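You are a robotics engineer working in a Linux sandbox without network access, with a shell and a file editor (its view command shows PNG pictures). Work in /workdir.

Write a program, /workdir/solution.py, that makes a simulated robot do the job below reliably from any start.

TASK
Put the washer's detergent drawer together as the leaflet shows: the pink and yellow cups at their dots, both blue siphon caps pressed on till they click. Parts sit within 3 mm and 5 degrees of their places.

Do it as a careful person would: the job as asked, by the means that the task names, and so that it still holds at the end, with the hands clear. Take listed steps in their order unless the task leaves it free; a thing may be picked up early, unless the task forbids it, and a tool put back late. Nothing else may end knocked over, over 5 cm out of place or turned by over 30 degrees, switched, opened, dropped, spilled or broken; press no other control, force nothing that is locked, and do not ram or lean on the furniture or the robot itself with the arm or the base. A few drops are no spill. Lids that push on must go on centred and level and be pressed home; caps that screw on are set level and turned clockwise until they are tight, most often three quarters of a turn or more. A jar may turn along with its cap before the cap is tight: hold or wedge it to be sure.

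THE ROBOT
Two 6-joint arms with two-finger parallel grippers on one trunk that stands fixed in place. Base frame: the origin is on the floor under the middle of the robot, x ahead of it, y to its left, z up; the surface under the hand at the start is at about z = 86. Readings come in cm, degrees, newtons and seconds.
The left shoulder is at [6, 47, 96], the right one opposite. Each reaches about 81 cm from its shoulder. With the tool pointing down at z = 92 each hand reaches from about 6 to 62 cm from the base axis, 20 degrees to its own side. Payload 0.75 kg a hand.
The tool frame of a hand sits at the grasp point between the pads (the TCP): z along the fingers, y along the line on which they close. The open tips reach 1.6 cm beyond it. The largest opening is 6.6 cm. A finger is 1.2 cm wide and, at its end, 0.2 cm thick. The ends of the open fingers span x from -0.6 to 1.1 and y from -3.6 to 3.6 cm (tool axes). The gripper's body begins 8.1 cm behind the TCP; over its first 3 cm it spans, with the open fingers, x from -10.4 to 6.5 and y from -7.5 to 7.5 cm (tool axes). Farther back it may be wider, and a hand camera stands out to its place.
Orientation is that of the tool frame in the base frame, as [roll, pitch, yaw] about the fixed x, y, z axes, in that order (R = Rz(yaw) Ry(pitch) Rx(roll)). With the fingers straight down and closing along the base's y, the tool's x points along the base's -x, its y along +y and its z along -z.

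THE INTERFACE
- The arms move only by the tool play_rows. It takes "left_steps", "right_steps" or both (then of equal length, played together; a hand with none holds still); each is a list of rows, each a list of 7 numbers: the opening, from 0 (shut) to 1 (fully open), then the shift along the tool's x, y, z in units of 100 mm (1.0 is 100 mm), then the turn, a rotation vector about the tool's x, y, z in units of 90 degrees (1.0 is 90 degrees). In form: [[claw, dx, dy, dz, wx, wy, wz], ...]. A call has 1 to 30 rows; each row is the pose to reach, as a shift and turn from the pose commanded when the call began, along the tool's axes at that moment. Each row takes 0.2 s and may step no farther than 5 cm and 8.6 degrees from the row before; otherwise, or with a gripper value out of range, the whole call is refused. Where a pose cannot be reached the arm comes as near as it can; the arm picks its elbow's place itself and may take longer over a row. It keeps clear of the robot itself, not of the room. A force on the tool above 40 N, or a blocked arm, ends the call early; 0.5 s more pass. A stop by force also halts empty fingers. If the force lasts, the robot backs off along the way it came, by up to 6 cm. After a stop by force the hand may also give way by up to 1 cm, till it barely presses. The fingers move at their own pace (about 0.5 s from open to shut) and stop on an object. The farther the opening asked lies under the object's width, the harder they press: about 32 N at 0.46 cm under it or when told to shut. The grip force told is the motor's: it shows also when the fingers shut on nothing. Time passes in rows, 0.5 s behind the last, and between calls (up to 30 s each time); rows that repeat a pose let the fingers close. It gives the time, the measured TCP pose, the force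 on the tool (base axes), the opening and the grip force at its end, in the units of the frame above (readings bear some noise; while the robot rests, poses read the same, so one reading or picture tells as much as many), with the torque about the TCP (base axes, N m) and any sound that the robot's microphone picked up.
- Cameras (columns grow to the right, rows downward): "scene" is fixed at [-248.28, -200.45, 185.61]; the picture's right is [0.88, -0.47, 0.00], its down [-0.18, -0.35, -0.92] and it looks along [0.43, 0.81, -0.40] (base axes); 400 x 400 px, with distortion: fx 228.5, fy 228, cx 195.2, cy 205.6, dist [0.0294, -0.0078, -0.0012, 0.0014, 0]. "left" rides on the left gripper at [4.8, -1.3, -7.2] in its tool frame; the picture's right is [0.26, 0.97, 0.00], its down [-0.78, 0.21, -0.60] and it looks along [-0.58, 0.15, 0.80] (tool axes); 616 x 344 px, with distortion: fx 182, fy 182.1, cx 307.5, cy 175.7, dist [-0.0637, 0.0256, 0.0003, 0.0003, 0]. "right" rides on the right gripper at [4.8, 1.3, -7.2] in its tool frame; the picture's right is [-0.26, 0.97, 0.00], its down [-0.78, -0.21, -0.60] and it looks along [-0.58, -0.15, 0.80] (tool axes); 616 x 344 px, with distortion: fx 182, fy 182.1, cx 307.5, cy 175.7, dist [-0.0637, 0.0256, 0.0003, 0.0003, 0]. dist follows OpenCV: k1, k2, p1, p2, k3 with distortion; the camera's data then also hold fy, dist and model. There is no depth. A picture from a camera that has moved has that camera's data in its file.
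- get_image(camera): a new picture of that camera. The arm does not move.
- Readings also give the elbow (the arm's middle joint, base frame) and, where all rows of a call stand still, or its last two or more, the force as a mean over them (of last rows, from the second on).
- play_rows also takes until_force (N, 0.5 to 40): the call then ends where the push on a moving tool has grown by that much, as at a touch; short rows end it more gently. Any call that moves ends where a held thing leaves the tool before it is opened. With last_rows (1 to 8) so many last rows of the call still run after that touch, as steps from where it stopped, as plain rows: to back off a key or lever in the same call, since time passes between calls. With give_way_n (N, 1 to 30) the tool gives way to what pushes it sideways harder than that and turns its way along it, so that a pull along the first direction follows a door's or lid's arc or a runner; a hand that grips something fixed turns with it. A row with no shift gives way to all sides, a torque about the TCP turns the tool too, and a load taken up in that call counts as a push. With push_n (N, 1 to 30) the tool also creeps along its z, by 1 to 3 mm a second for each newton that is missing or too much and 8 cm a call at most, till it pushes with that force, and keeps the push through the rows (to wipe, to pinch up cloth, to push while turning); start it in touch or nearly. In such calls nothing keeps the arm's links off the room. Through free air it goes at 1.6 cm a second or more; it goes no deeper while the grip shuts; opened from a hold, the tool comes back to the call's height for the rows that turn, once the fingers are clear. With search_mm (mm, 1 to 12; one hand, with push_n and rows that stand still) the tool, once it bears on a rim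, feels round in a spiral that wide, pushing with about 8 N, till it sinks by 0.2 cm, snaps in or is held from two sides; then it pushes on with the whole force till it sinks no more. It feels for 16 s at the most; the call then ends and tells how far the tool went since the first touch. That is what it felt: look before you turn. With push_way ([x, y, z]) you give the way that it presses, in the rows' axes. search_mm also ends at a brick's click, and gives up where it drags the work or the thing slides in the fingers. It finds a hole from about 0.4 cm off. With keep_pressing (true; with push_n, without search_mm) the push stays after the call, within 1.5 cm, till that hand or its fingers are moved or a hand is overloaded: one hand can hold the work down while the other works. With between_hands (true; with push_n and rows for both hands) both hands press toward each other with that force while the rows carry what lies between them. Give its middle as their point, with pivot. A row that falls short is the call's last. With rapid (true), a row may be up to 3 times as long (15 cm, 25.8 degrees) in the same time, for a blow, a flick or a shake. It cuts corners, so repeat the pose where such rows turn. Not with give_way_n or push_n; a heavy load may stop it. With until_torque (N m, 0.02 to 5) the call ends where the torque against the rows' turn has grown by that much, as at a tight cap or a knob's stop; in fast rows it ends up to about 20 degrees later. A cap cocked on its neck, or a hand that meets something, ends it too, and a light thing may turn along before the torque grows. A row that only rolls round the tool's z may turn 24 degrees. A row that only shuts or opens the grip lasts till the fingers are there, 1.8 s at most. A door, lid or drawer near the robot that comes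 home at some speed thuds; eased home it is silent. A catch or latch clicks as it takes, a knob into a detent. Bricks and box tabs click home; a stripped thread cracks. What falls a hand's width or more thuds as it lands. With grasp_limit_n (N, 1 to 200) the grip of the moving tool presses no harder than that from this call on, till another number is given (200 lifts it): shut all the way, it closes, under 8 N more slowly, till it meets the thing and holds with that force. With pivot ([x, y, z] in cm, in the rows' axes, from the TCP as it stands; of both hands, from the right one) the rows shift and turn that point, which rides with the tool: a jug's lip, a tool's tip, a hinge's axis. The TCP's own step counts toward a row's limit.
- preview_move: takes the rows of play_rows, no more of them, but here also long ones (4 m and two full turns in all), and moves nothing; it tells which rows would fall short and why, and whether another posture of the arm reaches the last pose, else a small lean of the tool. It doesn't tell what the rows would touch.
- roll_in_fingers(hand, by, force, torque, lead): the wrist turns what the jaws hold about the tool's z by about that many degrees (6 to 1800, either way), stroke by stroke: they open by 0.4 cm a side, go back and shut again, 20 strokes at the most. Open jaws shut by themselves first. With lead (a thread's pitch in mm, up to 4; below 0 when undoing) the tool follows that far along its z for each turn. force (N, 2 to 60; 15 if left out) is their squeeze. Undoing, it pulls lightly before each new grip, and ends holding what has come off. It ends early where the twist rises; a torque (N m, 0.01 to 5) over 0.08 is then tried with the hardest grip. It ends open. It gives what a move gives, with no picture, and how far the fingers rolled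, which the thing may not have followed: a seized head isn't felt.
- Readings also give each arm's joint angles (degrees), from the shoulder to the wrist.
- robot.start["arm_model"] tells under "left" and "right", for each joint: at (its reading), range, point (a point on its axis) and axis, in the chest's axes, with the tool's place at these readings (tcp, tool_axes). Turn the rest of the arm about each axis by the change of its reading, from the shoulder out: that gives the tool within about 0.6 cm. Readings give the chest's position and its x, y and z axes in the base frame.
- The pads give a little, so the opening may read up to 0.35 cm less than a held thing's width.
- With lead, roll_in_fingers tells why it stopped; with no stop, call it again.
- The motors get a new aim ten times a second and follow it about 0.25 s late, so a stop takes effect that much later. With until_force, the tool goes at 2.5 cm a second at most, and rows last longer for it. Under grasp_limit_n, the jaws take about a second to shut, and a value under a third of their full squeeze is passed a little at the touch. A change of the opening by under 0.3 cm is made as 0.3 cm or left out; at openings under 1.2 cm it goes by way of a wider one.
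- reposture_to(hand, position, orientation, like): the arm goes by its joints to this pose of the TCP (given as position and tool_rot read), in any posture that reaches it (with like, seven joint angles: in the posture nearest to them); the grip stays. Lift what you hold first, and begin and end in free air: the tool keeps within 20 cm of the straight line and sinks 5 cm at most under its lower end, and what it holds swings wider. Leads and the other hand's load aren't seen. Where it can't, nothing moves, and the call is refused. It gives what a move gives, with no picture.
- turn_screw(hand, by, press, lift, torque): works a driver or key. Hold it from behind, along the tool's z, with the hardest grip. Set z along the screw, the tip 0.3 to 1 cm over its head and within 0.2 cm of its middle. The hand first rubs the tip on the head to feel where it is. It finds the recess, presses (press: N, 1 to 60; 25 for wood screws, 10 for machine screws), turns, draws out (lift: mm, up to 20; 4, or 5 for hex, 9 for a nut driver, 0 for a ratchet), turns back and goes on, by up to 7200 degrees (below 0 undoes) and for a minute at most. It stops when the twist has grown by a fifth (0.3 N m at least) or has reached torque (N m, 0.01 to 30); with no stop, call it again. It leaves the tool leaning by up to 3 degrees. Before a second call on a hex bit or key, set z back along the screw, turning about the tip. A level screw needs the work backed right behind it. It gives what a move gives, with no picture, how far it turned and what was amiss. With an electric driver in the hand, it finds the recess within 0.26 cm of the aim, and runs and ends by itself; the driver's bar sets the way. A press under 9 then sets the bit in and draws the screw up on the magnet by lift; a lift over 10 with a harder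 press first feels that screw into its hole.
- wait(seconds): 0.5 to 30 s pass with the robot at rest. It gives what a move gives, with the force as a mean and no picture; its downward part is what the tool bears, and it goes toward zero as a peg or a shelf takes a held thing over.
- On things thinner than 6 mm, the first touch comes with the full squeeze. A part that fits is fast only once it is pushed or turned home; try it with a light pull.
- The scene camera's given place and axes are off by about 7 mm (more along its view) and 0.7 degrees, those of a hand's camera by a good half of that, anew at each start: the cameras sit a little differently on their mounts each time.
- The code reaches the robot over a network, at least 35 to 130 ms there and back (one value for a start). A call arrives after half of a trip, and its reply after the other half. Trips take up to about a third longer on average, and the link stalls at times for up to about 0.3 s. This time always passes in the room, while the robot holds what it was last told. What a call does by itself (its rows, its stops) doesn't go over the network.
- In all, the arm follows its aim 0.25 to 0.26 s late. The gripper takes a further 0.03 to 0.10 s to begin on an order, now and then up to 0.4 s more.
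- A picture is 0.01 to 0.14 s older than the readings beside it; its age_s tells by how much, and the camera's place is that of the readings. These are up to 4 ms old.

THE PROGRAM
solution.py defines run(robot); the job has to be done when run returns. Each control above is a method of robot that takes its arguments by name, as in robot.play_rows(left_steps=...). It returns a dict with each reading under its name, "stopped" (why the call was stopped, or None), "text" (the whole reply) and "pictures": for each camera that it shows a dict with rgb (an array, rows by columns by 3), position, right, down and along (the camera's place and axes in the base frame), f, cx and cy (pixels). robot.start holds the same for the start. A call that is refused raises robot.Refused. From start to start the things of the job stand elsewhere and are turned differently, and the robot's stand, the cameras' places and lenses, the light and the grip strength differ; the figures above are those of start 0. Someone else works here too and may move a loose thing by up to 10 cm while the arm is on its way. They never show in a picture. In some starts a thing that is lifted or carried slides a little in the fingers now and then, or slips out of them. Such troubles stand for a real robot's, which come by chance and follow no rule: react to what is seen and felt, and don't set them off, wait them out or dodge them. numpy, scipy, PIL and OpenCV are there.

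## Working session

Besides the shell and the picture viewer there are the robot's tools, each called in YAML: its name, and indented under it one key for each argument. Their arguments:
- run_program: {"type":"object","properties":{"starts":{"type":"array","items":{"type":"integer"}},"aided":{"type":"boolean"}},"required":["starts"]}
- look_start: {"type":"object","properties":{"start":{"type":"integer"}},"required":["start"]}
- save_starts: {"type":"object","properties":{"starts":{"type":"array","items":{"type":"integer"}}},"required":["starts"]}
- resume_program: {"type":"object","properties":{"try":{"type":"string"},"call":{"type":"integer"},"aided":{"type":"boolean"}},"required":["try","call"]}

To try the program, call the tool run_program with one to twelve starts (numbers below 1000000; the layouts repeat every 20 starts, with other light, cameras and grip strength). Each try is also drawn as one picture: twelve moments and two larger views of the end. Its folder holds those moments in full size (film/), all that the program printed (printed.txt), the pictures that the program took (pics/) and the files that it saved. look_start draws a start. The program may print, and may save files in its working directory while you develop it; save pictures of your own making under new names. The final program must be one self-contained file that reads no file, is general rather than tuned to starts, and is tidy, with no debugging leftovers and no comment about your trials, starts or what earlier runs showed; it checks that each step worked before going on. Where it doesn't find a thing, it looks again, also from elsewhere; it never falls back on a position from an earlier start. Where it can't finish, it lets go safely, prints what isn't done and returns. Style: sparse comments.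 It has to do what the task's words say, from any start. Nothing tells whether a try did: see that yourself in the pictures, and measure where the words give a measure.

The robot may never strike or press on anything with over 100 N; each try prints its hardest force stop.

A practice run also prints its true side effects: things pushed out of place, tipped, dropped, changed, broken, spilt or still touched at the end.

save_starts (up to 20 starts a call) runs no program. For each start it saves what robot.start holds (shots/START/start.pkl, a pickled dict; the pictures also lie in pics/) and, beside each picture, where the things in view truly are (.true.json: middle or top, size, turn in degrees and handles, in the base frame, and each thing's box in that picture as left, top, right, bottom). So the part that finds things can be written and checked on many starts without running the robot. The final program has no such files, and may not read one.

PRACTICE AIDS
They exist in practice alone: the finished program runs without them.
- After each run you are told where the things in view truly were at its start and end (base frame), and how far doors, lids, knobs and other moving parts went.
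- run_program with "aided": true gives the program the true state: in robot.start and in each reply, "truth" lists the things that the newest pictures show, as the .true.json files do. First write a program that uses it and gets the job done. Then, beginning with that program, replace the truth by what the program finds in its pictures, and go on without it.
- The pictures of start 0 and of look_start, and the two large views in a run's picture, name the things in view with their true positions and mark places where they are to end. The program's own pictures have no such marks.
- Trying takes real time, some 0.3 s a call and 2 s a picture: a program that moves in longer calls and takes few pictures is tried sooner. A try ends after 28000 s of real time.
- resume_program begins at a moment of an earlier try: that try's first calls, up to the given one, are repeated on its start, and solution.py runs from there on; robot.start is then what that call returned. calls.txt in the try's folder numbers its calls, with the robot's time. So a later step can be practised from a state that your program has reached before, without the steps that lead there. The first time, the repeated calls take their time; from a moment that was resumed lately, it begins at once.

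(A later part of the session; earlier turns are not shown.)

View /workdir/runs/025_start63/film.png

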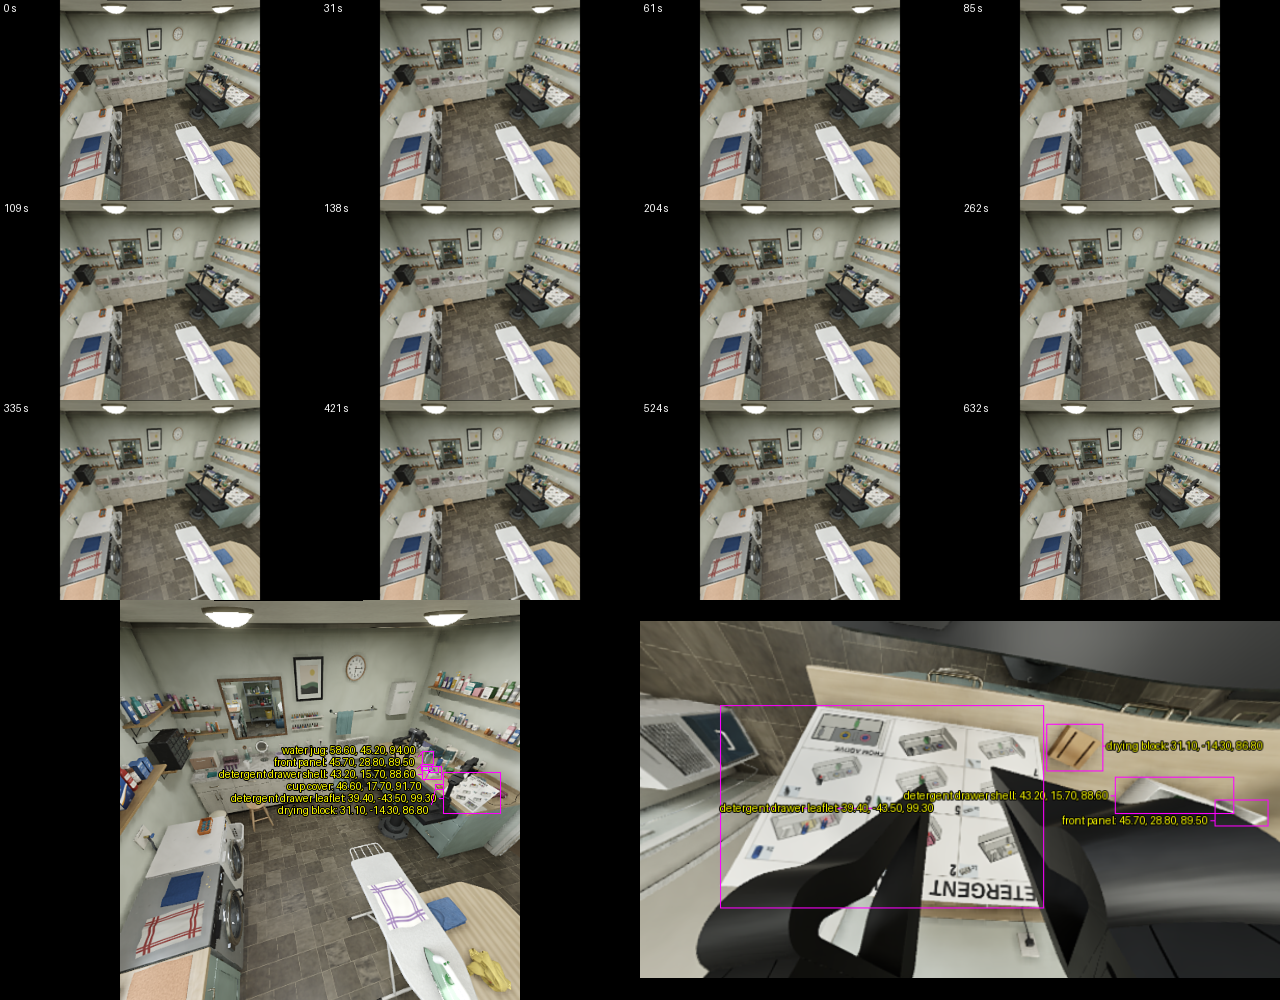

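```bash
cd /workdir && export OMP_NUM_THREADS=1; awk '/MARK next panel/{f=1} f' runs/025_start63/notes.txt | cut -c1-230 | tail -45; cat src/f_parts.py
```

```text
[345] grip miss [ 0.04  0.18 -0.05  0.19 -0.3  -0.01]
[346] width 1.34 1.40 25.00
[347] J left 1.20 True [0.033, 0.3, 0.234, -0.032, 0.323, -0.04, 1.0, -1.0, -1.0, -1.0, 1.0, 1.0, 0.0, -0.076, -1.297, -0.146, 1.33, 0.373, 0.056, 0.033, 0.002, -0.201, -0.111, -0.056, 0.054, -0.003, 0.144, -0.187, 0.179, 0.146, 5
[348] look ['place', 'move'] panel 0.62 [-0.    0.36  0.02 -0.42 -0.59  0.22]
[350] J left 3.20 True [-0.274, -0.065, -0.522, 0.025, 0.047, 0.176, 1.0, 1.0, 1.0, -1.0, -1.0, -1.0, 0.182, 6.191, 4.318, -0.507, -10.465, -1.089, 0.056, 0.123, 0.072, -0.21, -0.111, -0.056, 0.054, -0.003, 0.144, -0.187, 0.276, 0
[351] look ['fit_in', 'expect'] shell 0.43 [ 0.26  1.67  0.12  0.12 -0.23 -2.74]
[352] look ['move', 'fit_in'] shell 0.51 [-0.01 -0.01 -0.01 -0.05 -0.05  0.06] panel 0.38 [-0.04 -0.02 -0.22  0.05  0.34  0.03]
[352] MARK above panel
[353] J left 0.60 True [0.06, 0.073, -0.173, -0.034, 0.097, 0.096, 1.0, -1.0, 1.0, -1.0, -1.0, -1.0, 0.15, -0.236, 0.69, -0.432, -1.643, -0.783, 0.056, 0.123, 0.072, -0.203, -0.097, -0.003, -0.028, -0.023, -0.006, -0.187, 0.276, 0
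[354] look ['insert', 'go'] shell 0.49 [-0.07 -0.2   0.06  0.06 -0.08  0.05] panel 0.46 [ 0.12 -0.21 -0.35 -2.54 -0.81  0.33]
[354] GO panel [ 5.99 -1.    1.  ] miss [ 0.23  0.07 -0.39] [-2.58 -0.7   0.22] F 0.30
[355] J left 0.60 True [-0.05, -0.322, 0.358, 0.125, -0.343, -0.103, 1.0, -1.0, 1.0, -1.0, -1.0, 1.0, 0.25, -1.4, 1.637, -0.597, -1.423, 0.103, 0.056, 0.167, 0.072, -0.223, -0.039, 0.055, 0.008, -0.023, -0.11, -0.187, 0.276, 0.134
[356] look ['insert', 'go'] shell 0.49 [-0.   -0.17  0.07 -0.04 -0.15  0.01] panel 0.44 [ 0.01 -0.12 -0.02  0.5  -0.04  0.08]
[356] GO panel [ 5.99 -1.    1.  ] miss [ 0.06  0.04 -0.02] [ 0.8  -0.12  0.04] F -0.20
[357] J left 0.60 False [0.009, -0.35, 0.271, -0.134, -0.329, 0.064, -0.717, 1.0, 1.0, -0.645, -1.0, -1.0, -0.046, 0.45, 0.279, 0.01, -0.322, -0.084, 0.056, -0.027, 0.072, -0.148, -0.244, 0.055, -0.022, -0.023, 0.105, -0.187, 0.27
[358] look ['passed', 'go'] shell 0.50 [-0.08 -0.19  0.04  0.02 -0.09  0.03] panel 0.48 [ 0.   -0.01 -0.01 -0.   -0.   -0.06]
[358] GO panel [ 5 -1  1] miss [0.04 0.24 0.09] [ 0.4   0.15 -0.03] F 0.60
[359] J left 0.30 False [0.099, -0.162, 0.184, -0.091, -0.269, -0.103, -1.0, 1.0, -1.0, 1.0, 1.0, -1.0, -0.107, 1.053, -1.261, 0.175, 1.109, -0.05, 0.056, -0.027, 0.072, -0.148, -0.244, 0.055, -0.022, -0.023, 0.105, -0.187, 0.276,
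[360] look ['passed', 'go'] shell 0.40 [-0.07 -0.17  0.07  0.37 -0.07  0.22] panel 0.49 [-0.   -0.01 -0.   -0.02  0.01 -0.02]
[360] GO panel [4.1 0.9 0. ] miss [ 0.12  0.27 -0.04] [-0.13  0.08 -0.42] F -1.20
[361] J left 0.60 False [-0.072, 0.131, -0.074, 0.058, 0.09, -0.175, -1.0, -1.0, 1.0, 1.0, -1.0, 0.572, -0.004, -0.168, 1.264, 0.03, -1.136, 0.023, 0.056, -0.027, 0.072, -0.148, -0.244, 0.055, -0.022, -0.023, 0.105, -0.187, 0.276,
[362] look ['passed', 'go'] shell 0.48 [ 0.41 -0.5  -0.19 -0.5   0.18  0.15] panel 0.44 [ 0.01  0.06  0.03  0.4  -0.06 -0.07]
[362] GO panel [2 0 0] miss [-0.43  0.55  0.13] [ 0.74 -0.33 -0.3 ] F -1.00
[363] J left 0.60 False [-0.229, -0.354, -0.32, 0.044, 0.3, -0.145, 1.0, 1.0, 1.0, 1.0, -1.0, 1.0, 0.131, 0.148, 0.614, 0.04, -0.614, 0.153, 0.056, -0.027, 0.072, -0.148, -0.244, 0.055, -0.022, -0.023, 0.105, -0.187, 0.276, 0.072,
[364] look ['passed', 'go'] shell 0.55 [ 1.54 -0.06  0.19  0.61 -0.16  0.55] panel 0.42 [ 0.02  0.22  0.03  1.76 -0.19 -0.16]
[364] GO panel [0 0 0] miss [-1.63  0.54  0.3 ] [ 1.5  -0.23 -0.62] F 11.80
[366] J left 1.20 True [0.067, -0.166, 0.427, -0.155, -0.539, -0.152, 0.936, -1.0, -1.0, 1.0, 1.0, 1.0, 0.0, -0.182, -1.611, 0.047, 1.787, 0.146, 0.056, -0.027, 0.072, -0.148, -0.244, 0.055, -0.022, -0.023, 0.105, -0.187, 0.276, 0
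[366] MARK next panel
[367] look ['sits', 'expect'] shell 0.55 [-0.13 -0.19  0.   -0.2  -0.27 -0.26]
[368] look ['advance', 'sits'] panel 0.47 [ 0.73  0.08  0.29  2.96 -8.46 -0.91]
[368] SITS panel 0.47 [ 0.73  0.08  0.29  2.97 -8.46 -0.92] 0.32
[370] J left 3.20 True [0.12, -0.022, -0.048, -0.094, 0.081, 0.072, 1.0, -1.0, 1.0, -1.0, -1.0, 1.0, 2.021, -14.418, 20.77, -4.06, -29.163, 192.433, 0.056, -0.077, 0.2, -0.148, -0.244, 0.055, -0.022, -0.023, 0.105, -0.233, 0.126, 
[371] look ['sits', 'expect'] shell None [-0.29 -0.13  0.05 -0.06  0.51 -0.05]
[372] look ['advance', 'sits'] panel 0.49 [-2.02 -0.1   0.52  0.98  8.23 -0.67]
[372] SITS panel 0.49 [-0.8  -0.    0.52  4.07 -1.01 -1.15] 0.34
[373] J left 3.20 True [-0.103, 0.048, -0.094, 0.186, -0.011, -0.092, 1.0, -1.0, 1.0, -1.0, -0.398, 1.0, 9.18, -4.249, 6.629, -16.321, -0.021, 72.23, 0.056, -0.083, 0.2, -0.177, -0.22, 0.055, 0.013, -0.023, 0.09, -0.233, 0.126, 0.
[374] look ['sits', 'expect'] shell 0.51 [ 0.78  0.2   0.67  0.59 -1.36 -0.48]
[375] look ['advance', 'sits'] panel 0.46 [-0.52  0.4  -0.01 -2.7   4.02 -0.07]
[375] SITS panel 0.46 [-1.39  0.29  0.48  1.2   3.01 -0.78] 0.26
[376] J left 3.20 True [-0.112, 0.144, -0.17, 0.161, 0.455, -0.11, -1.0, -1.0, 1.0, 1.0, -1.0, -1.0, -15.319, -5.131, 6.329, 26.309, -15.655, -142.179, 0.056, -0.069, 0.2, -0.121, -0.22, 0.055, -0.017, -0.023, 0.062, -0.233, 0.126
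[377] look ['sits', 'expect'] shell 0.65 [-0.12 -0.09  0.04  0.15  0.24 -0.38]
[378] look ['advance', 'sits'] panel 0.31 [-0.19 -0.45 -0.53 -5.08 -1.49  0.07]
[378] SITS panel 0.31 [-1.6  -0.14 -0.03 -3.85  1.6  -0.53] 0.27
[379] J left 3.20 True [0.203, -0.33, 0.228, -0.01, -0.158, 0.094, 1.0, -1.0, -1.0, -1.0, 1.0, 1.0, 4.654, -29.264, -8.22, -10.939, 48.334, 43.183, 0.022, -0.026, 0.2, -0.121, -0.084, 0.022, -0.017, -0.023, 0.011, -0.185, 0.126, 0
[379] real 708.92 cpu 139.05 sim 631.50


BENCH = 86.0
FLOOR, RIM_HEIGHT = 0.33, 5.2
DOTS, CHANNEL = (-6.15, 0.85), 2.85


class Grasp:
    """Where the tool is in a part's frame, leaning by tilt about the line on which the fingers close."""

    def __init__(self, point, turn, width, tilt, twist=0, shallow=0, fee=0):
        R = rot(Z, turn) @ rot(Y, 180 - tilt) @ rot(Z, twist)
        self.point, self.width, self.tilt, self.fee = np.array(point, float), width, tilt, fee
        self.tool = pose(R, self.point - R @ (PAD + shallow * Z))

    def rolled(self, roll):
        """The tool leaning across the fingers as well; the part swings into line as it is lifted."""
        axis = unit(np.cross(self.tool[:3, 1], Z))
        lift = 0.5 * (self.width + 1) * abs(np.sin(np.radians(roll)))
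        return shift(self.point + lift * Z) @ pose(rot(axis, roll)) @ shift(-self.point) @ self.tool


def fan(grips, tilts=range(-20, 46, 5), **options):
    return [Grasp(*grip, tilt, **options) for grip in grips for tilt in tilts]


class Kind:
    """A sort of part: its shape, the turns that leave it the same, its grasps, its poses at rest and its look-alike poses."""

    def __init__(self, shape, grasps=(), turns=(0, 180), slack=1.8, force=18, lying=(), toppled=(), bulk=None, twins=(), rolls=(0,)):
        self.shape, self.grasps, self.rolls, self.slack, self.force, self.twins = shape, grasps, rolls, slack, force, twins
        self.turns = [spin(t) for t in turns]
        self.bulk = shape.boxes if bulk is None else np.array(bulk, float)
        low, high = self.bulk[:, 0::2].min(0), self.bulk[:, 1::2].max(0)
        self.middle, self.radius = (low + high) / 2, np.linalg.norm(high - low) / 2
        grid = np.stack(np.meshgrid(*[np.linspace(a, b, int((b - a) / 1.3) + 2) for a, b in zip(low, high)]), -1).reshape(-1, 3)
        self.skin = grid[((grid == low) | (grid == high)).any(1)]
        self.core = np.vstack([np.stack(np.meshgrid(*[a + (b - a) * (np.arange(n) + 0.5) / n for a, b in box for n in [int((b - a) / 0.6) + 1]]),
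                                        -1).reshape(-1, 3) for box in shape.boxes.reshape(-1, 3, 2)])
        self.rests = [self.resting(R) for R in (np.eye(3), *lying, *toppled)]
        self.usual, self.drops, self.leans = 1 + len(lying), self.rests[:1], bool(toppled) and (high - low).min() < 2.5
        self.falls = self.rests[self.usual:] + [self.resting(between(np.eye(4), pose(R), 0.5)[:3, :3]) for R in toppled if self.leans]

    def resting(self, R):
        lowest = (self.bulk.reshape(-1, 3, 2) * R[2][:, None]).min(2).sum(1).min()
        return pose(R, [*-(R @ self.middle)[:2], BENCH - lowest])

    def laden(self, loads):
        """This kind, known which way round it is, with (kind, pose) pairs riding on it that hide some of its edges."""
        other = copy(self)
        other.shape, other.twins = copy(self.shape), ()
        corners = [apply(T, box.reshape(3, 2).T) for kind, T in loads for box in kind.shape.boxes]
        other.shape.boxes = np.vstack([self.shape.boxes, *[np.sort(c, 0).T.ravel() for c in corners]])
        return other

    def nearest(self, T, other):
        """The turn that brings T closest to the other pose."""
        return max(self.turns, key=lambda turn: np.trace(inv(other) @ T @ turn))

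    def settled(self, T):
        """The pose of rest nearest to T."""
        D, rest = min(((T @ turn @ inv(rest), rest) for rest in self.rests for turn in self.turns), key=lambda pair: tipped(pair[0]))
        R = spin(heading(D)) @ rest
        return shift((apply(T, self.middle) - apply(R, self.middle)) * [1, 1, 0]) @ R


def cup(colour):
    shape = Shape(colour, tray(-2.3, 2.3, 2.8, 3.4, 0.31, 0.3), [(0, 0, 0.37, 2.3, 2.65)], bevel=0.08, corner=0.3, step=0.2)
    rim, waist = [[([0, 0, z], 90, 4.6), ([0, 0, z], 0, 5.6)] for z in (2.75, 1.7)]
    return Kind(shape, fan(rim, range(-10, 31, 5)) + fan(waist, (-135, -90, -48, 48, 90, 135, 180), fee=3), slack=2, force=14,
                toppled=[rot(X, 90), rot(Y, 90), rot(X, 180)], twins=[spin(90)])


def plate(colour, width):
    shape = Shape(colour, [slab(0.4, width, 0, 4.5), slab(1.4, 2.8, 4.5, 5.9)], bevel=[0.03, 0.1], step=0.2)
    kind = Kind(shape, fan([([0, 0, 5.4], 90, 1.4), ([0, 0, 5.5], 0, 2.8)]) +
                fan([([0, 0, 5.4], 0, 2.8)], (-85, -45, -35, 40, 45, 65, 85), shallow=0.35, fee=2), toppled=[rot(Y, 83.7)])
    kind.rests[0], kind.drops = shift([0, 0, BENCH + 0.5]), []
    return kind


SHELL = Kind(Shape('pale', tray(-10.55, 11.45, 6, RIM_HEIGHT, 0.3, FLOOR) + [
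    [-10.55, 11.45, -0.3, 0, 0, RIM_HEIGHT], [4.95, 5.25, 0, 6, 0, RIM_HEIGHT], [-11.45, -11.15, -4.5, 4.5, 0, 4.9],
    [-11.15, -10.55, -3.5, 3.5, 0, 5]], dots=[(x, CHANNEL, FLOOR + 0.02, 1.5) for x in DOTS], bevel=0.04),
    fan([([x, y, 4.4], turn + flip, 0.3) for flip in (0, 180) for x, y, turn in (
        (-5.5, -5.85, 0), (2.5, -5.85, 0), (7, -5.85, 0), (7, 5.85, 0), (11.3, -3, 90), (-10.4, -4.8, 90))], range(-10, 41, 10)),
    turns=[0], slack=2.2, force=25, twins=[shift(0.9 * X) @ spin(180)])
CUPS = {colour: cup(colour) for colour in ('pink', 'yellow')}
CAP = Kind(Shape('blue', posts=[(0, 0, 0.935, 0, 3.7)], step=0.15),
           fan([([0, 0, 2.9], 0, 1.9)], range(-20, 31, 10)) + [Grasp([0, 0, 1.85], 0, 3.7, 90, twist, 0.2) for twist in (90, -90)] +
           fan([([0, 0, 2.9], 0, 1.9)], [50, 55, 60, 65, 70, 90, 110, -50, -55, -70, -90, -110], shallow=0.2),
           turns=range(0, 360, 15), lying=[rot(Y, -90)], force=14, bulk=[slab(1.9, 1.9, 0, 3.7)])
CAP.drops = [CAP.resting(rot(Y, 8))]
COVER = Kind(Shape('pale', [slab(15.7, 6.2, 0.7, 1), slab(1.4, 3.6, 1, 2.4)], holes=[(x, 0, 1, 1.62, 1) for x in (-3.5, 3.5)],
                   bevel=[0.04, 0.1]), fan([([0, 0, 1.95], 90, 1.4), ([0, 0, 1.95], 0, 3.6)], range(-20, 46, 5)),
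             force=22, rolls=(0, -10, 10, -20, 20, -30, 30), bulk=[slab(15.7, 6.2, 0, 1), slab(1.4, 3.6, 0, 2.4)])
GATE, STRAINER = plate('green', 5.3), plate('pale', 5.6)
PANEL = Kind(Shape('pale', [[-1.17, 0.25, -7, 7, 0, 7], [0.25, 1.15, -5.28, 5.28, 5.2, 5.45], [0.25, 1.15, 3.55, 5.28, 0, 5.2],
                            [0.25, 1.15, -5.28, -3.55, 0, 5.2], [-1.21, -1.17, -4, 4, 0.7, 2.8]], bevel=[0.22, 0.02, 0.02, 0.02, 0]),
             [Grasp([-0.45, 0, 6.6 + abs(tilt) / 300], turn, 1.4, tilt) for turn in (90, 270) for tilt in range(-20, 41, 5)] +
             [Grasp([1.05, y, 3.6], 0, 1.73, tilt, twist, 0.15, 3) for y in (-4.415, 4.415) for tilt in (-48, -70, -90) for twist in (0, 180)],
             turns=[0], slack=1.15, force=28, toppled=[rot(Y, -90), rot(Y, 90)], twins=[shift(-0.9 * X) @ spin(180)])
BLOCK = Kind(Shape('brown', [slab(8, 6.6, 0, 1.7)]), twins=[spin(90)])
LEAFLET = Kind(Shape('pale', [[0, 0.2, -21, 21, 0, 30]], step=1), turns=[0],
               bulk=[[-0.4, 0.8, -21.3, 21.3, -0.5, 30.3], [0, 17, -21.3, 21.3, 0, 10.3], [0, 17, -10, 10, 10, 25]])
LEAFLET.rests = [pose(rot(Y, 30), [-14.6, 0, BENCH + 0.5])]
KINDS = {**CUPS, 'cap 1': CAP, 'cap 2': CAP, 'gate': GATE, 'block': BLOCK, 'strainer': STRAINER, 'leaflet': LEAFLET, 'shell': SHELL,
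         'panel': PANEL, 'cover': COVER}
SEATS = {'pink': shift([DOTS[0], CHANNEL, FLOOR]), 'yellow': shift([DOTS[1], CHANNEL, FLOOR]),
         'cap 1': shift([DOTS[0], CHANNEL, 1.25]), 'cap 2': shift([DOTS[1], CHANNEL, 1.25]), 'cover': shift([-2.65, CHANNEL, 4.5]),
         'gate': shift([-1.5, -3, FLOOR]), 'strainer': shift([9.15, CHANNEL, FLOOR]), 'panel': shift([-11.75, 0, 0])}
Entry = namedtuple('Entry', 'travel lean nod aside stops enough shy rails', defaults=(0.6, 0, False))
ENTRIES = {**{cup: Entry(4.87, 7, 0, 0.22, (1.5,)) for cup in CUPS.values()}, CAP: Entry(1.73, 0, 0, 0, (1.0,), 1.05),
           COVER: Entry(0.7, 4.5, 1.4, 0.22, (), 0.38), PANEL: Entry(5, 5.5, 0, -0.22, (2,), shy=-0.08, rails=True),
           **{kind: Entry(4.87, 7, 0, 0.22, (2,), rails=True) for kind in (GATE, STRAINER)}}
```

```bash
cd /workdir && export OMP_NUM_THREADS=1; cat dev/c5.py; python dev/c5.py 025_start63 346 379 2>&1 | cut -c1-220; cat dev/r1.py | head -30
```

```text
# usage: c5.py RUN lo hi [step]: errors (believed - true) in shell axes of the held thing and the shell
exec(open('dev/ana.py').read())
L=load(sys.argv[1]); lo,hi=map(int,sys.argv[2:4]); k=0
for e in pics(L):
    if lo<=e['n']<=hi and 'post' in e:
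        J=restore(e['post'],Fake(),CLS); arm=J.arms[e['side']=='right']; t=J.held(arm); tr=truths(e['truth'])
        S=[T for k_,T,o in tr if k_ is SHELL]
        if not t or not S or not J.shell.found(): continue
        c=[o for k_,T,o in tr if k_ is t.kind]
        if not c: continue
        o=min(c,key=lambda o:np.linalg.norm(o['centre']-t.middle())); R=J.shell.pose()[:3,:3]; k+=1
        if k%int((sys.argv+[1])[4]): continue
        print(e['n'],t.name,((t.middle()-o['centre'])@R).round(2),'shell',log6(inv(S[0])@J.shell.pose())[[0,1,2,5]].round(2),'rel',(apply(inv(J.shell.pose()),t.middle())-apply(inv(S[0]),o['centre'])).round(2),{k[:3]:v and round(float(v),2) for k,v in e['scores'].items()})
348 panel [ 1.06 -1.72  0.05] shell [-1.01 -2.69 -0.    2.63] rel [ 2.1  -0.07  0.08] {'pan': 0.62}
351 panel [ 1.22 -0.79  0.69] shell [-0.78 -1.03 -0.   -0.41] rel [2.   0.12 0.68] {'she': 0.43}
352 panel [ 1.18 -0.8   0.49] shell [-0.82 -1.01 -0.   -0.34] rel [1.99 0.11 0.47] {'she': 0.51, 'pan': 0.38}
354 panel [ 1.16 -0.87  0.21] shell [-0.85 -1.03 -0.   -0.27] rel [2.   0.09 0.2 ] {'she': 0.49, 'pan': 0.46}
356 panel [ 1.22 -0.92  0.16] shell [-0.83 -0.99 -0.   -0.25] rel [ 2.04 -0.01  0.15] {'she': 0.49, 'pan': 0.44}
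358 panel [ 1.14 -0.94  0.18] shell [-0.85 -1.   -0.   -0.2 ] rel [1.98 0.   0.17] {'she': 0.5, 'pan': 0.48}
360 panel [ 1.13 -1.07  0.16] shell [-0.86 -1.16 -0.    0.11] rel [1.99 0.09 0.16] {'she': 0.4, 'pan': 0.49}
362 panel [ 1.17 -0.89  0.43] shell [-0.26 -1.26 -0.    0.25] rel [1.44 0.42 0.43] {'she': 0.48, 'pan': 0.44}
364 panel [ 1.15 -1.13  0.31] shell [ 1.36 -1.41 -0.    0.79] rel [-0.19  0.48  0.3 ] {'she': 0.55, 'pan': 0.42}
# believed and true x miss of railed parts at each GO
import re
exec(open('dev/ana.py').read())
for run in sorted(glob.glob('runs/'+sys.argv[1])):
    L=load(run); P={e['n']:e for e in pics(L)}; out={}
    for line in open(run+'/notes.txt'):
        m=re.match(r'\[(\d+)\] GO (gate|strainer|panel) \[(.*?)\] miss \[(.*?)\]',line)
        if not m: continue
        e=P[int(m[1])]; J=restore(e['post'],Fake(),CLS); t=J.things[m[2]]; tr=truths(e['truth'])
        S=[T for k,T,o in tr if k is SHELL]; c=[o for k,T,o in tr if k is t.kind]
        h=float(m[3].split()[0]); b=float(m[4].split()[0])
        err=(apply(inv(J.shell.pose()),t.middle())-apply(inv(S[0]),c[0]['centre']))[0] if S and c else np.nan
        out.setdefault(m[2],[]).append((h,b,err,e['scores'].get('shell')))
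    s=run[5:].replace('start','')
    for k,v in out.items():
        v=[x for i,x in enumerate(v) if x[0]<5.3 or i+1<len(v) and v[i+1][0]<5.3][:3]
        s+=f' |{k[0]} '+' '.join(f'{b:+.2f}' for h,b,er,sc in v).replace('0.','.')+f' e{v[0][2]:+.2f}'.replace('0.','.')+'N'*(v[0][3] is None)
    print(s)
```

```bash
cd /workdir && export OMP_NUM_THREADS=1; cat src/l_crew.py src/k_world.py; cat dev/r3.py
```

```text
class Crew(World):
    """Moves the arms about the bench and takes the pictures that find the things."""
    LOOKOUTS = ((1, 0, 8, 26, -12, 31), (1, -5, 22, 22, -30, 32), (1, 10, 15, 35, -8, 27),
                (0, 0, 8, 26, 16, 31), (0, 0, 15, 36, 14, 26), (0, -10, 5, 28, 6, 22))

    def __init__(self, robot):
        super().__init__(robot)
        self.field, self.busy = (20, 60, -20, 40), None

    def scene(self, *but):
        return Scene([(t.kind, t.pose()) for t in self.known(*but) if not isinstance(t.carrier, Arm)], self.field[1])

    def held(self, arm):
        return next((t for t in self.known() if t.carrier is arm), None)

    def load(self, arm):
        thing = self.held(arm)
        return thing and apply(thing.local(), thing.kind.skin)

    def check_grip(self, arm):
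        if arm.grasp and arm.empty():
            raise Lost(f'the {self.held(arm).name} slipped out')

    @staticmethod
    def home(arm):
        inward = -25 * np.sign(arm.chain.shoulder[1])
        return arm.chain.ik(aimed(inward, 0, [*(arm.chain.shoulder + 22 * rot(Z, inward)[:, 0])[:2], BENCH + 32]))

    def travel(self, arm, goal):
        """Take an arm to joint angles, the other one out of the way first."""
        if self.busy not in (None, arm):
            self.park()
        self.busy = arm
        for _ in range(3):
            arrived = arm.follow(route(arm, goal, self.scene(), self.load(arm)), hold=1)
            self.check_grip(arm)
            if arrived:
                return
        raise Trouble('the arm is blocked')

    def park(self):
        if self.busy:
            self.travel(self.busy, self.home(self.busy))
        self.busy = None

    def rise(self):
        """Lift both hands above everything on the bench, with nothing known of it yet."""
        for arm in self.arms:
            T = arm.pose()
            outward = unit((T[:3, 3] - arm.chain.shoulder) * [1, 1, 0])
            leaning = pose(rot(np.cross(outward, Z), 20) @ T[:3, :3], T[:3, 3])
            arm.follow([raised(arm.chain, leaning, BENCH + 31 - T[2, 3])])
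        for arm in self.arms:
            arm.follow([self.home(arm)])

    def overview(self, side, yaw, tilt, x, y, height, wanted=None):
        arm = self.arms[side]
        arm.open()
        q = raised(arm.chain, aimed(yaw, tilt, [x, y, BENCH + height]), 0)
        if q is not None and min(self.scene().room(arm.chain, q, 6.6, self.load(arm))) > 1.5:
            self.travel(arm, q)
            self.view = self.scan(arm, wanted)

    def survey(self):
        self.rise()
        for place in self.LOOKOUTS:
            self.overview(*place)
        P = np.vstack([apply(t.pose(), t.kind.skin) for t in self.known() if t.kind is not LEAFLET])
        self.field = self.front_edge(P[:, 0].min()), P[:, 0].max(), P[:, 1].min(), P[:, 1].max() + 5
        note('FIELD', np.array(self.field), P[:, 0].min())
        if self.things['leaflet'].score < SURE:
            self.overview(1, -15, 25, 20, -35, 35, [self.things['leaflet']])

    def front_edge(self, nearest):
        """Where the bench ends: at a step in brightness a little in front of the nearest thing."""
        G = np.mgrid[nearest - 5:nearest + 2:0.25, -20:40:2, BENCH:BENCH + 1][..., 0].transpose(1, 2, 0)
        uv = self.view.project(apply(inv(self.busy.camera()), G))
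        light, shown = np.log(self.view.pick(self.view.smooth.mean(2), uv) + 5), self.view.open_at(uv)
        rise = np.percentile((light[4:] - light[:-4]) * (shown[4:] & shown[:-4]), 65, axis=1)
        return G[np.flatnonzero(rise > 0.7 * rise.max()).max() + 1, 0, 0] if rise.max() > 0.15 else nearest

    def look(self, arm, *things):
        """One picture to update some things; gives how well each agreed."""
        self.view = arm.picture()
        return [self.track(arm, self.view, t, np.array(t.jolt())) for t in things]

    def expect(self, arm, *things):
        scores = self.look(arm, *things)
        for thing, score in zip(things, scores):
            if score is not None and score < FAIR:
                thing.forget()
                raise Lost(f'the {thing.name} is not where it was')
        return scores

    def inspect(self, point, distance, way=None):
        """Point a camera at a spot; gives its arm, or None if none gets there."""
        scene = self.scene()
        options = [(cost + (arm is not self.busy) + 4 * bool(arm.grasp), arm, q) for arm in self.arms
                   for cost, q in islice(vantages(arm, point, distance, scene, way, self.load(arm)), 1)]
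        if options:
            _, arm, q = min(options, key=first)
            arm.open()
            self.travel(arm, q)
            return arm

    def locate(self, thing):
        """Find a thing: from round its last place, then from all over the bench. Tells whether it did."""
        wanted = [self.things['block']] * (thing.kind is STRAINER) + [thing]

        def views():
            for distance, way in ((22, None), (18, [0.3, 0.5, -1]), (18, [0.3, -0.5, -1])) * (thing.last is not None):
                arm = self.inspect(apply(thing.last, thing.kind.middle), distance, way)
                yield arm and self.scan(arm, wanted)
            yield from (self.overview(*place, wanted) for place in self.LOOKOUTS[::-1])

        for count, _ in enumerate(views()):
            note('LOCATE', thing.name, count, float(thing.score))
            if thing.score > (SURE if count < 2 else GOOD):
                return True
        return False


class World:
    """What is known of the arms and the things, kept up to date from pictures."""
    WORK, SHEET = (18, 68, -28, 48), (25, 65, -62, -24)

    def __init__(self, robot):
        self.belief = Belief()
        self.arms = tuple(Arm(robot, side, self.belief) for side in ('left', 'right'))
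        self.things = {name: Thing(name, kind, self.belief) for name, kind in KINDS.items()}
        self.shell, self.dots = self.things['shell'], None

    def known(self, *but):
        return [t for t in self.things.values() if t.found() and t not in but]

    def screens(self, arm, thing, *but, near=False):
        to_camera = inv(arm.camera())
        others = [(to_camera @ t.pose(), t.kind) for t in self.known(thing, *but)]
        if near:
            def cone(T, kind):
                middle = apply(T, kind.middle)
                return middle, np.degrees(np.arcsin(min(1, (kind.radius + 1) / np.linalg.norm(middle))))
            axis, half = cone(to_camera @ thing.pose(), thing.kind)
            others = [other for other in others if angle(axis, cone(*other)[0]) < half + cone(*other)[1]]
        return [(T, kind.shape.boxes) for T, kind in others]

    @staticmethod
    def relation(arm, thing):
        return lambda: inv(arm.camera()) @ thing.pose(), np.r_[arm.slots(), arm.mount, thing.slots()]

    def track(self, arm, view, thing, jolt=None):
        """Update a thing from a view. Gives the agreement, or None if too little of it shows. It may have moved by jolt."""
        relation, screens = self.relation(arm, thing), self.screens(arm, thing, near=True)
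        T, cov = self.belief.expect(*relation)
        if Sighting(view, thing.kind.shape, T, screens).count < max(15, 0.15 * len(thing.kind.shape.outline(inv(T)[:3, 3])[0])):
            return None
        score, _, found = rate(view, thing.kind, T, cov, screens)
        for sigmas in () if jolt is None else (jolt, 2.5 * jolt):
            other, _, moved = rate(view, thing.kind, T, cov + thing.scatter(*sigmas), screens)
            if other > max(score + 0.07, 1.35 * score * bool(thing.carrier), FAIR if sigmas is jolt else GOOD):
                thing.doubt(*sigmas)
                score, found = other, moved
            if score > GOOD:
                break
        if jolt is not None and thing.carrier is not arm and score < SURE - 0.05:
            A = self.belief.slope(*relation)[1][:, arm.offsets]
            other, _, moved = rate(view, thing.kind, T, cov + A @ A.T + thing.scatter(*jolt), screens)
            if other > max(score + 0.12, SURE):
                self.belief.fade(arm.offsets, 1, np.eye(6))
                thing.doubt(*jolt)
                score, found = other, moved
                note('RECAL', thing.name)
        if thing.kind.twins and not thing.carrier and not thing.sided and tipped(thing.pose()) < 30:
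            A = block_diag(*[thing.kind.twins[0][:3, :3]] * 2)
            other, _, moved = rate(view, thing.kind, T @ thing.kind.twins[0], A.T @ cov @ A + spread(0.3, 0.3, 0, 0, 0, 3), screens)
            thing.lead = min(0.4, thing.lead + (score - other) * (max(score, other) > GOOD))
            if thing.lead < -0.05 and other > max(score, GOOD):
                thing.rest(arm.camera() @ moved[0], 1, 4)
                score, found, thing.lead = other, moved, 0
                note('TWIN', thing.name)
        if score > (GOOD if jolt is None else FAIR):
            self.belief.absorb(*relation, *found[:3])
        return score

    def search(self, arm, view, thing, area, beat):
        """Look for a thing anywhere in an area of the bench, and move it there if it scores over beat."""
        riders = [t for t in self.things.values() if t.carrier is thing]
        kind, camera, screens = thing.kind, arm.camera(), self.screens(arm, thing, *riders)
        thing.sided = thing is self.shell and bool(self.dots)
        if thing.sided:
            kind = kind.laden([(t.kind, t.local()) for t in riders])
        poses, gate, block = [], self.things['gate'], self.things['block']
        slots = [shift([x, 0, 0.5]) for x in (-2.3, 2.3)]
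        if kind is BLOCK:
            poses = [gate.pose() @ inv(slot) for slot in slots if gate.found() and not gate.carrier]
        elif kind is STRAINER:
            poses = [block.pose() @ slot for slot in slots if block.found()]
            poses = [T for T in poses if not gate.found() or np.linalg.norm((T - gate.pose())[:3, 3]) > 2]
        if kind not in (BLOCK, STRAINER) or thing.last is not None:
            poses += candidates(view, camera, kind, kind.rests[:kind.usual], area, screens)
        poses += [T for T in (thing.last, thing.pose() if thing.found() else None) if T is not None]
        if thing.sided:
            poses = [T if T[:3, 0] @ poses[-1][:3, 0] > 0 else T @ thing.kind.twins[0] for T in poses]
        if kind is GATE and not thing.fallen:
            screens = self.screens(arm, thing, block) + [(inv(camera), np.array([[0, 99, -99, 99, 0, BENCH + 1.7]]))]
        doubt = np.sqrt(np.trace(self.belief.expect(arm.camera, np.r_[arm.slots(), arm.mount])[1][3:5, 3:5]))
        doubt, groups = 6 if thing.fallen and kind.leans else np.clip(doubt, 0.5, 3), [poses]
        if thing.fallen and thing.last is not None:
            x, y, _ = apply(thing.last, kind.middle)
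            groups += [candidates(view, camera, kind, [rest], (x - 11, x + 11, y - 11, y + 11), screens, 5) for rest in kind.falls]
        options = [detect(view, camera, doubt, kind, group, screens) for group in groups]
        thing.fallen and note('OPTIONS', thing.name, *[np.array([o[0], o[2]]) for o in options])
        score, T, _ = max(options, key=lambda option: option[0] * option[2] * (1.25 if option is options[0] else 1))
        if score <= max(beat, 0.55 * (kind is CAP)):
            return 0
        thing.rest(T, 2, 10, score > SURE)
        relation = self.relation(arm, thing)
        found = fit(view, kind.shape, inv(camera) @ T, spread(0.1, 0.1, 0.1, 0.5, 0.5, 0.5), screens)
        if found:
            self.belief.absorb(*relation, *found[:3])
        thing.score, thing.lead = score, 0.05
        return score

    def scan(self, arm, wanted=None):
        """One picture: follow what is known, and search for what is unknown or in doubt."""
        view = arm.picture()
        for thing in sorted(self.known(), key=lambda t: -t.score):
            score = self.track(arm, view, thing)
            if score is not None and score < FAIR:
                thing.score, thing.lead = min(thing.score - 0.05, SURE - 0.05), thing.lead / 2
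        for thing in wanted or self.things.values():
            if thing.carrier is None and thing.score < SURE:
                self.search(arm, view, thing, self.SHEET if thing.kind is LEAFLET else self.WORK, max(GOOD, thing.score + 0.02 + max(0, thing.lead) / 2))
        return view


FAIR, GOOD, SURE = 0.3, 0.38, 0.5
exec(open('dev/ana.py').read())
ims=[];lab=[]
for a in sys.argv[1:]:
    run,n,name=a.split(':'); L=load(run); e=next(x for x in pics(L) if x['n']==int(n))
    J,arm=after(L,e); A=before(e)[1]; v=A.picture(); arm.q=A.q; arm.reading=A.reading; t=J.things[name]
    T=t.pose(); o=[o for k,S,o in truths(e['truth']) if k is t.kind]
    print(a,t.middle().round(2),'tip',round(tipped(T),1),'slope',T[2,1].round(2),[(x['centre'],x.get('tilt')) for x in o])
    uv=v.project(apply(inv(arm.camera()),t.middle())); ims.append(crop(draw(J,arm,v,3,only=[name]),uv*3,380,300)); lab.append(a)
sheet(ims,4,labels=lab)
```

```bash
cd /workdir && export OMP_NUM_THREADS=1; cat src/j_find.py src/g_belief.py; grep -n "^\[3[2-4][0-9]\]" runs/025_start63/notes.txt | grep -v " J " | cut -c1-200
```

```text
def agreement(kind, found, screens):
    """How well a fit explains the picture, from 0 to 1: edges met in the worst direction, times the colour's fill."""
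    T, _, _, share, seen = found
    view = seen.view
    power = seen.weight[:, None] * seen.J[:, :3] ** 2
    slack = 0.03 * power.sum()
    worst = ((seen.met @ power + slack * share) / (power.sum(0) + slack)).min()
    C = apply(T, kind.core)
    uv = view.project(C)[None]
    shown = view.open_at(uv)[0]
    for S, boxes in screens:
        shown[shown] &= ~hidden(apply(inv(S), C[shown]), inv(S)[:3, 3], boxes)
    fill = view.pick(view.tone[kind.shape.colour], uv)[0][shown].mean() if shown.any() else 0.5
    floor = 0.65 if kind is STRAINER else 0.4  # the strainer's slots show what is behind it
    return (share + worst) / 2 * (floor + (1 - floor) * ramp(fill, 0.1, 0.7))


def edge_maps(view, tone):
    """Edge strength in eight directions, where the given colour is near."""
    scale = 1 / (8 * (view.smooth.mean(2, keepdims=True) + 25))
    gx, gy = [cv2.Sobel(view.smooth, cv2.CV_32F, *order) * scale for order in ((1, 0), (0, 1))]
    near, maps = 0.15 + 0.85 * cv2.dilate(tone, np.ones((3, 3))), []
    gx, gy = [2 * g - g.mean(2, keepdims=True) * 1.42 for g in (gx, gy)]
    whole = (gx ** 2 + gy ** 2).sum(2)
    for a in np.arange(8) * np.pi / 8:
        power = ((np.cos(a) * gx + np.sin(a) * gy) ** 2).sum(2)
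        maps.append((power / (whole + 1e-9)) ** 5 * power / (power + 0.03 ** 2) * near)
    return np.array(maps, np.float32)


def candidates(view, camera, kind, rests, area, screens, count=8):
    """Poses on the bench, within area, where the picture could show the kind, best first."""
    to_camera, unexplained = inv(camera), view.free.copy()
    for S, boxes in screens:
        for box in boxes.reshape(-1, 3, 2):
            corners = apply(S, np.stack(np.meshgrid(*box), -1).reshape(-1, 3))
            if corners[:, 2].min() > 1:
                cv2.fillConvexPoly(unexplained, cv2.convexHull(view.project(corners).round().astype(np.int32)), 0)
    tone = view.tone[kind.shape.colour] * unexplained
    maps, step, found = edge_maps(view, tone), np.clip(kind.radius / 7, 0.35, 1.8), []
    wide = lru_cache(None)(lambda r: np.array([cv2.GaussianBlur(cv2.dilate(m, np.ones((2 * r + 1,) * 2)), (0, 0), 0.6 * r) for m in maps]))
    cells = np.mgrid[area[0]:area[1]:step, area[2]:area[3]:step, 0:1].reshape(3, -1).T
    for rest in rests:
        C = apply(to_camera, cells + apply(rest, kind.middle))
        uv = view.project(C).round().astype(int)
        inside = (C[:, 2] > 3) & (uv >= 0).all(1) & (uv < view.size).all(1)
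        spots = cells[inside][cv2.dilate(tone, np.ones((5, 5)))[uv[inside, 1], uv[inside, 0]] > 0.5]
        upright = tipped(rest) < 1
        period = 360 / len(kind.turns) if upright else 360
        tiles = np.floor(spots[:, :2] / max(8, kind.radius * 1.3)) @ [1000, 1]
        for tile in np.unique(tiles):
            group = spots[tiles == tile]
            middle = group.mean(0)
            distance = np.linalg.norm(camera[:3, 3] - middle - BENCH * Z)
            field = wide(int(np.clip(0.5 * step * view.focal[0] / distance + 0.5, 1, 6)))
            for yaw in np.arange(0, period, min(20, np.degrees(step / kind.radius))):
                T = shift(middle) @ spin(yaw) @ rest
                P, along, _, sort, _ = kind.shape.outline(apply(inv(T), camera[:3, 3]))
                take = np.flatnonzero(sort != CREASE)
                take = take[np.linspace(0, len(take) - 1, 70).astype(int)]
                C = apply(to_camera @ T, P[take])
                tangent = view.project(apply(to_camera @ T, P[take] + 0.05 * along[take])) - view.project(C)
                way = np.round(np.arctan2(tangent[:, 0], -tangent[:, 1]) * 8 / np.pi).astype(int) % 8
                u, v = np.moveaxis(view.project(C + ((group - middle) @ camera[:3, :3])[:, None]).round().astype(int), 2, 0)
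                shown = (u >= 0) & (u < view.size[0]) & (v >= 0) & (v < view.size[1])
                u, v = u * shown, v * shown
                weight = shown * unexplained[v, u] * np.linalg.norm(tangent, axis=1)
                score = (field[way, v, u] * weight).sum(1) / (0.75 * weight.sum(1) + 0.25 * np.linalg.norm(tangent, axis=1).sum())
                found += [(score[k], shift(group[k] - middle) @ T) for k in np.argsort(-score)[:2]]
    chosen = []
    for _, T in sorted(found, key=lambda item: -item[0]):
        if len(chosen) < count and all(apart(kind, T, other) > 2.5 * step for other in chosen):
            chosen.append(T)
    return chosen


def apart(kind, A, B):
    """How far two poses of a kind differ at its corners, at most."""
    corners = kind.skin[[0, -1]]
    return min(np.linalg.norm(apply(A @ turn, corners) - apply(B, corners), axis=1).max() for turn in kind.turns)


def rate(view, kind, T, cov, screens):
    """Fit a kind near T: (agreement, share of its outline in view, the fit)."""
    found = fit(view, kind.shape, T, cov, screens)
    if not found:
        return 0, 0, None
    return agreement(kind, found, screens), found[4].count / len(kind.shape.outline(inv(found[0])[:3, 3])[0]), found


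def detect(view, camera, doubt, kind, poses, screens):
    """Of poses on the bench, and the look-alikes of the best, the one that fits best: (score, pose, length of edge explained)."""
    step = np.clip(kind.radius / 7, 0.5, 1.5)

    def tried(T):
        R = block_diag(T[:3, :3], T[:3, :3])
        cov = R.T @ spread(step, step, 0.2 + 0.15 * doubt, doubt, doubt, np.degrees(step / kind.radius)) @ R
        score, shown, found = rate(view, kind, inv(camera) @ T, cov, screens)
        if not found:
            return 0, T, 0
        return score * min(1, 0.45 + shown), camera @ found[0], found[4].weight @ (found[4].met - 0.25)

    best = max(map(tried, poses), key=first, default=(0, None, 0))
    if best[0] > 0.2:
        best = max([best, *[tried(best[1] @ twin) for twin in kind.twins if tipped(best[1] @ twin @ inv(best[1])) < 30]], key=first)
    return best


class Belief:
    """One Kalman filter over the arms' errors and the poses of all things."""
    NOISE = spread(0.02, 0.02, 0.02, 0.15, 0.15, 0.15)

    def __init__(self):
        self.x, self.P = np.zeros(0), np.zeros((0, 0))

    def slot(self, cov):
        self.x, self.P = np.r_[self.x, np.zeros(len(cov))], block_diag(self.P, cov)
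        return np.arange(len(self.x) - len(cov), len(self.x))

    def fade(self, slot, keep, cov):
        self.x[slot] *= keep
        self.P[slot] *= keep
        self.P[:, slot] *= keep
        self.P[np.ix_(slot, slot)] += cov

    def slope(self, model, slots):
        T, J = model(), np.zeros((6, len(self.x)))
        for k in np.unique(slots):
            self.x[k] += 1e-3
            J[:, k] = log6(inv(T) @ model()) / 1e-3
            self.x[k] -= 1e-3
        return T, J

    def expect(self, model, slots):
        T, J = self.slope(model, slots)
        return T, J @ self.P @ J.T + self.NOISE

    def absorb(self, model, slots, T, H, pull):
        before = self.x.copy()
        for _ in range(2):
            now, J = self.slope(model, slots)
            gain = self.P @ J.T @ np.linalg.inv(np.eye(6) + H @ (J @ self.P @ J.T + self.NOISE))
            self.x = before + gain @ (pull - H @ (log6(inv(T) @ now) - J @ (self.x - before)))
        self.P = self.P - gain @ H @ J @ self.P
        self.P = (self.P + self.P.T) / 2


class Thing:
    """A part whose pose is held relative to its carrier: the bench (None), a hand or another thing."""

    def __init__(self, name, kind, belief):
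        self.name, self.kind, self.belief = name, kind, belief
        self.slot = belief.slot(np.eye(6))
        self.base = self.carrier = self.last = None
        self.score, self.lead, self.sided, self.fallen = 0, 0, False, False  # lead: evidence against its look-alike pose

    def found(self):
        return self.base is not None and (not isinstance(self.carrier, Thing) or self.carrier.found())

    def upset(self):
        """From now on, reckon with its having fallen over."""
        self.fallen = bool(self.kind.falls)

    def forget(self):
        self.last = self.kind.settled(self.pose())
        self.base, self.carrier, self.score, self.lead, self.sided = None, None, 0, 0, False

    def local(self):
        return self.base @ exp6(self.belief.x[self.slot])

    def pose(self):
        return self.carrier.pose() @ self.local() if self.carrier else self.local()

    def middle(self):
        return apply(self.pose(), self.kind.middle)

    def slots(self):
        return np.r_[self.slot, self.carrier.slots()] if self.carrier else self.slot

    def put(self, local, carrier, *sigmas):
        self.base, self.carrier = local, carrier
        self.doubt(*sigmas, keep=0)

    def rest(self, T, far, turned, firm=True):
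        level = self.kind.settled(T)
        lean, rise = tipped(T @ inv(level @ self.kind.nearest(level, T))), apply(T - level, self.kind.middle)[2]
        if self.fallen and self.kind.leans and (lean > 4 or rise > 0.7):
            self.put(T, None, far, far, 0.6, 6, 6, turned)
        else:
            self.put(level, None, far, far, *((0.03, 2, 2) if self.fallen else (0.03, 0.15, 0.15) if firm else (0.6, 2, 2)), turned)

    def scatter(self, *sigmas):
        """Covariance of the pose from deviations along the carrier's axes, turning about the pads or its own middle."""
        R, t = self.base[:3, :3], self.base[:3, 3]
        lever = t - PAD if isinstance(self.carrier, Arm) else -R @ self.kind.middle
        A = block_diag(R.T, R.T)
        A[:3, 3:] = R.T @ np.radians(np.cross(np.eye(3), lever).T)
        return A @ spread(*sigmas) @ A.T

    def jolt(self):
        """How far the thing may have moved unnoticed."""
        if isinstance(self.carrier, Arm):
            return 0.3, 0.03, 0.3, 1, 7, 1
        return (0.15, 0.15, 0.3, 3, 3, 2) if self.carrier else (0.6, 0.6, 0, 0, 0, 4)

    def doubt(self, *sigmas, keep=1):
        self.belief.fade(self.slot, keep, self.scatter(*sigmas))
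395:[320] look ['insert', 'go'] shell 0.29 [-0.03  0.09  0.05  0.19 -0.05 -0.03] strainer 0.52 [ 0.01  0.01  0.01  0.07 -0.   -0.11]
396:[320] GO strainer [ 5.7 -1.   1. ] miss [ 0.16  0.13 -0.42] [-0.01 -0.42 -0.25] F -0.20
398:[322] look ['insert', 'go'] shell 0.32 [-0.07 -0.12 -0.02 -0.26  0.02 -0.03] strainer 0.53 [ 0.    0.    0.   -0.01  0.02 -0.1 ]
399:[322] GO strainer [ 5.7 -1.   1. ] miss [0.06 0.2  0.33] [ 0.55  0.32 -0.11] F -0.10
401:[324] look ['insert', 'go'] shell 0.53 [-2.67 -0.08  0.01  0.08  0.32 -0.14] strainer 0.53 [ 0.01 -0.    0.    0.01 -0.04  0.03]
402:[324] GO strainer [ 5.7 -1.   1. ] miss [ 2.75  0.07 -0.02] [-0.14 -0.67  0.26] F -0.90
404:[326] look ['insert', 'go'] shell 0.51 [ 0.11 -0.03 -0.04  0.12 -0.32 -0.03] strainer 0.48 [ 0.    0.    0.    0.06  0.02 -0.04]
405:[326] GO strainer [ 5.7 -1.   1. ] miss [ 0.06  0.07 -0.1 ] [-0.22  0.11 -0.14] F -0.90
407:[328] look ['passed', 'go'] shell 0.58 [ 0.09 -0.13 -0.06 -0.32 -0.06  0.27] strainer 0.51 [ 0.    0.    0.    0.05 -0.07 -0.09]
408:[328] GO strainer [ 4.87 -1.    1.  ] miss [-0.02  0.11 -0.36] [ 0.31 -0.6  -0.27] F 0.10
410:[330] look ['passed', 'go'] shell 0.60 [ 0.06 -0.25 -0.13 -0.18 -0.15  0.05] strainer 0.47 [ 0.05  0.01  0.03  0.18 -0.57 -0.01]
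411:[330] GO strainer [3.97 0.9  0.  ] miss [-0.06  0.34  0.08] [ 0.31 -0.48 -0.  ] F 0.80
413:[332] look ['passed', 'go'] shell 0.51 [-0.1  -0.02  0.05  0.14  0.02  0.12] strainer 0.43 [-0.03 -0.01 -0.03 -0.16  0.38 -0.14]
414:[332] GO strainer [2 0 0] miss [ 0.06  0.01 -0.19] [-0.08 -0.   -0.01] F -0.50
416:[334] look ['passed', 'go'] shell 0.45 [-0.07 -0.05  0.02 -0.11  0.02  0.16] strainer 0.44 [-0.07 -0.01 -0.01 -0.04  0.87 -0.02]
417:[334] GO strainer [0 0 0] miss [0.03 0.05 0.09] [ 0.09  0.91 -0.27] F 1.10
419:[336] MARK next strainer
420:[337] look ['sits', 'expect'] shell 0.56 [ 0.07  0.08  0.08  0.15 -0.   -0.2 ]
421:[338] look ['advance', 'sits'] strainer 0.63 [-0.06  0.02  0.02  0.92  1.92 -1.42]
422:[338] SITS strainer 0.63 [-0.05  0.03  0.02  0.91  1.91 -1.4 ] 0.59
423:[338] MARK next panel
424:[338] PLAN panel panel 3.35 left 25 1.40 None
427:[341] look ['take', 'expect'] panel 0.62 [-0.4  -0.18  0.4  -0.22 -0.18 -0.74]
429:[343] look ['take', 'expect'] panel 0.63 [-0.1   0.05 -0.01  0.24 -0.36 -0.03]
431:[345] look ['move', 'take'] panel 0.44 [-0.08  0.05 -0.04  0.25 -0.22 -0.04]
432:[345] grip miss [ 0.04  0.18 -0.05  0.19 -0.3  -0.01]
433:[346] width 1.34 1.40 25.00
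435:[348] look ['place', 'move'] panel 0.62 [-0.    0.36  0.02 -0.42 -0.59  0.22]
```

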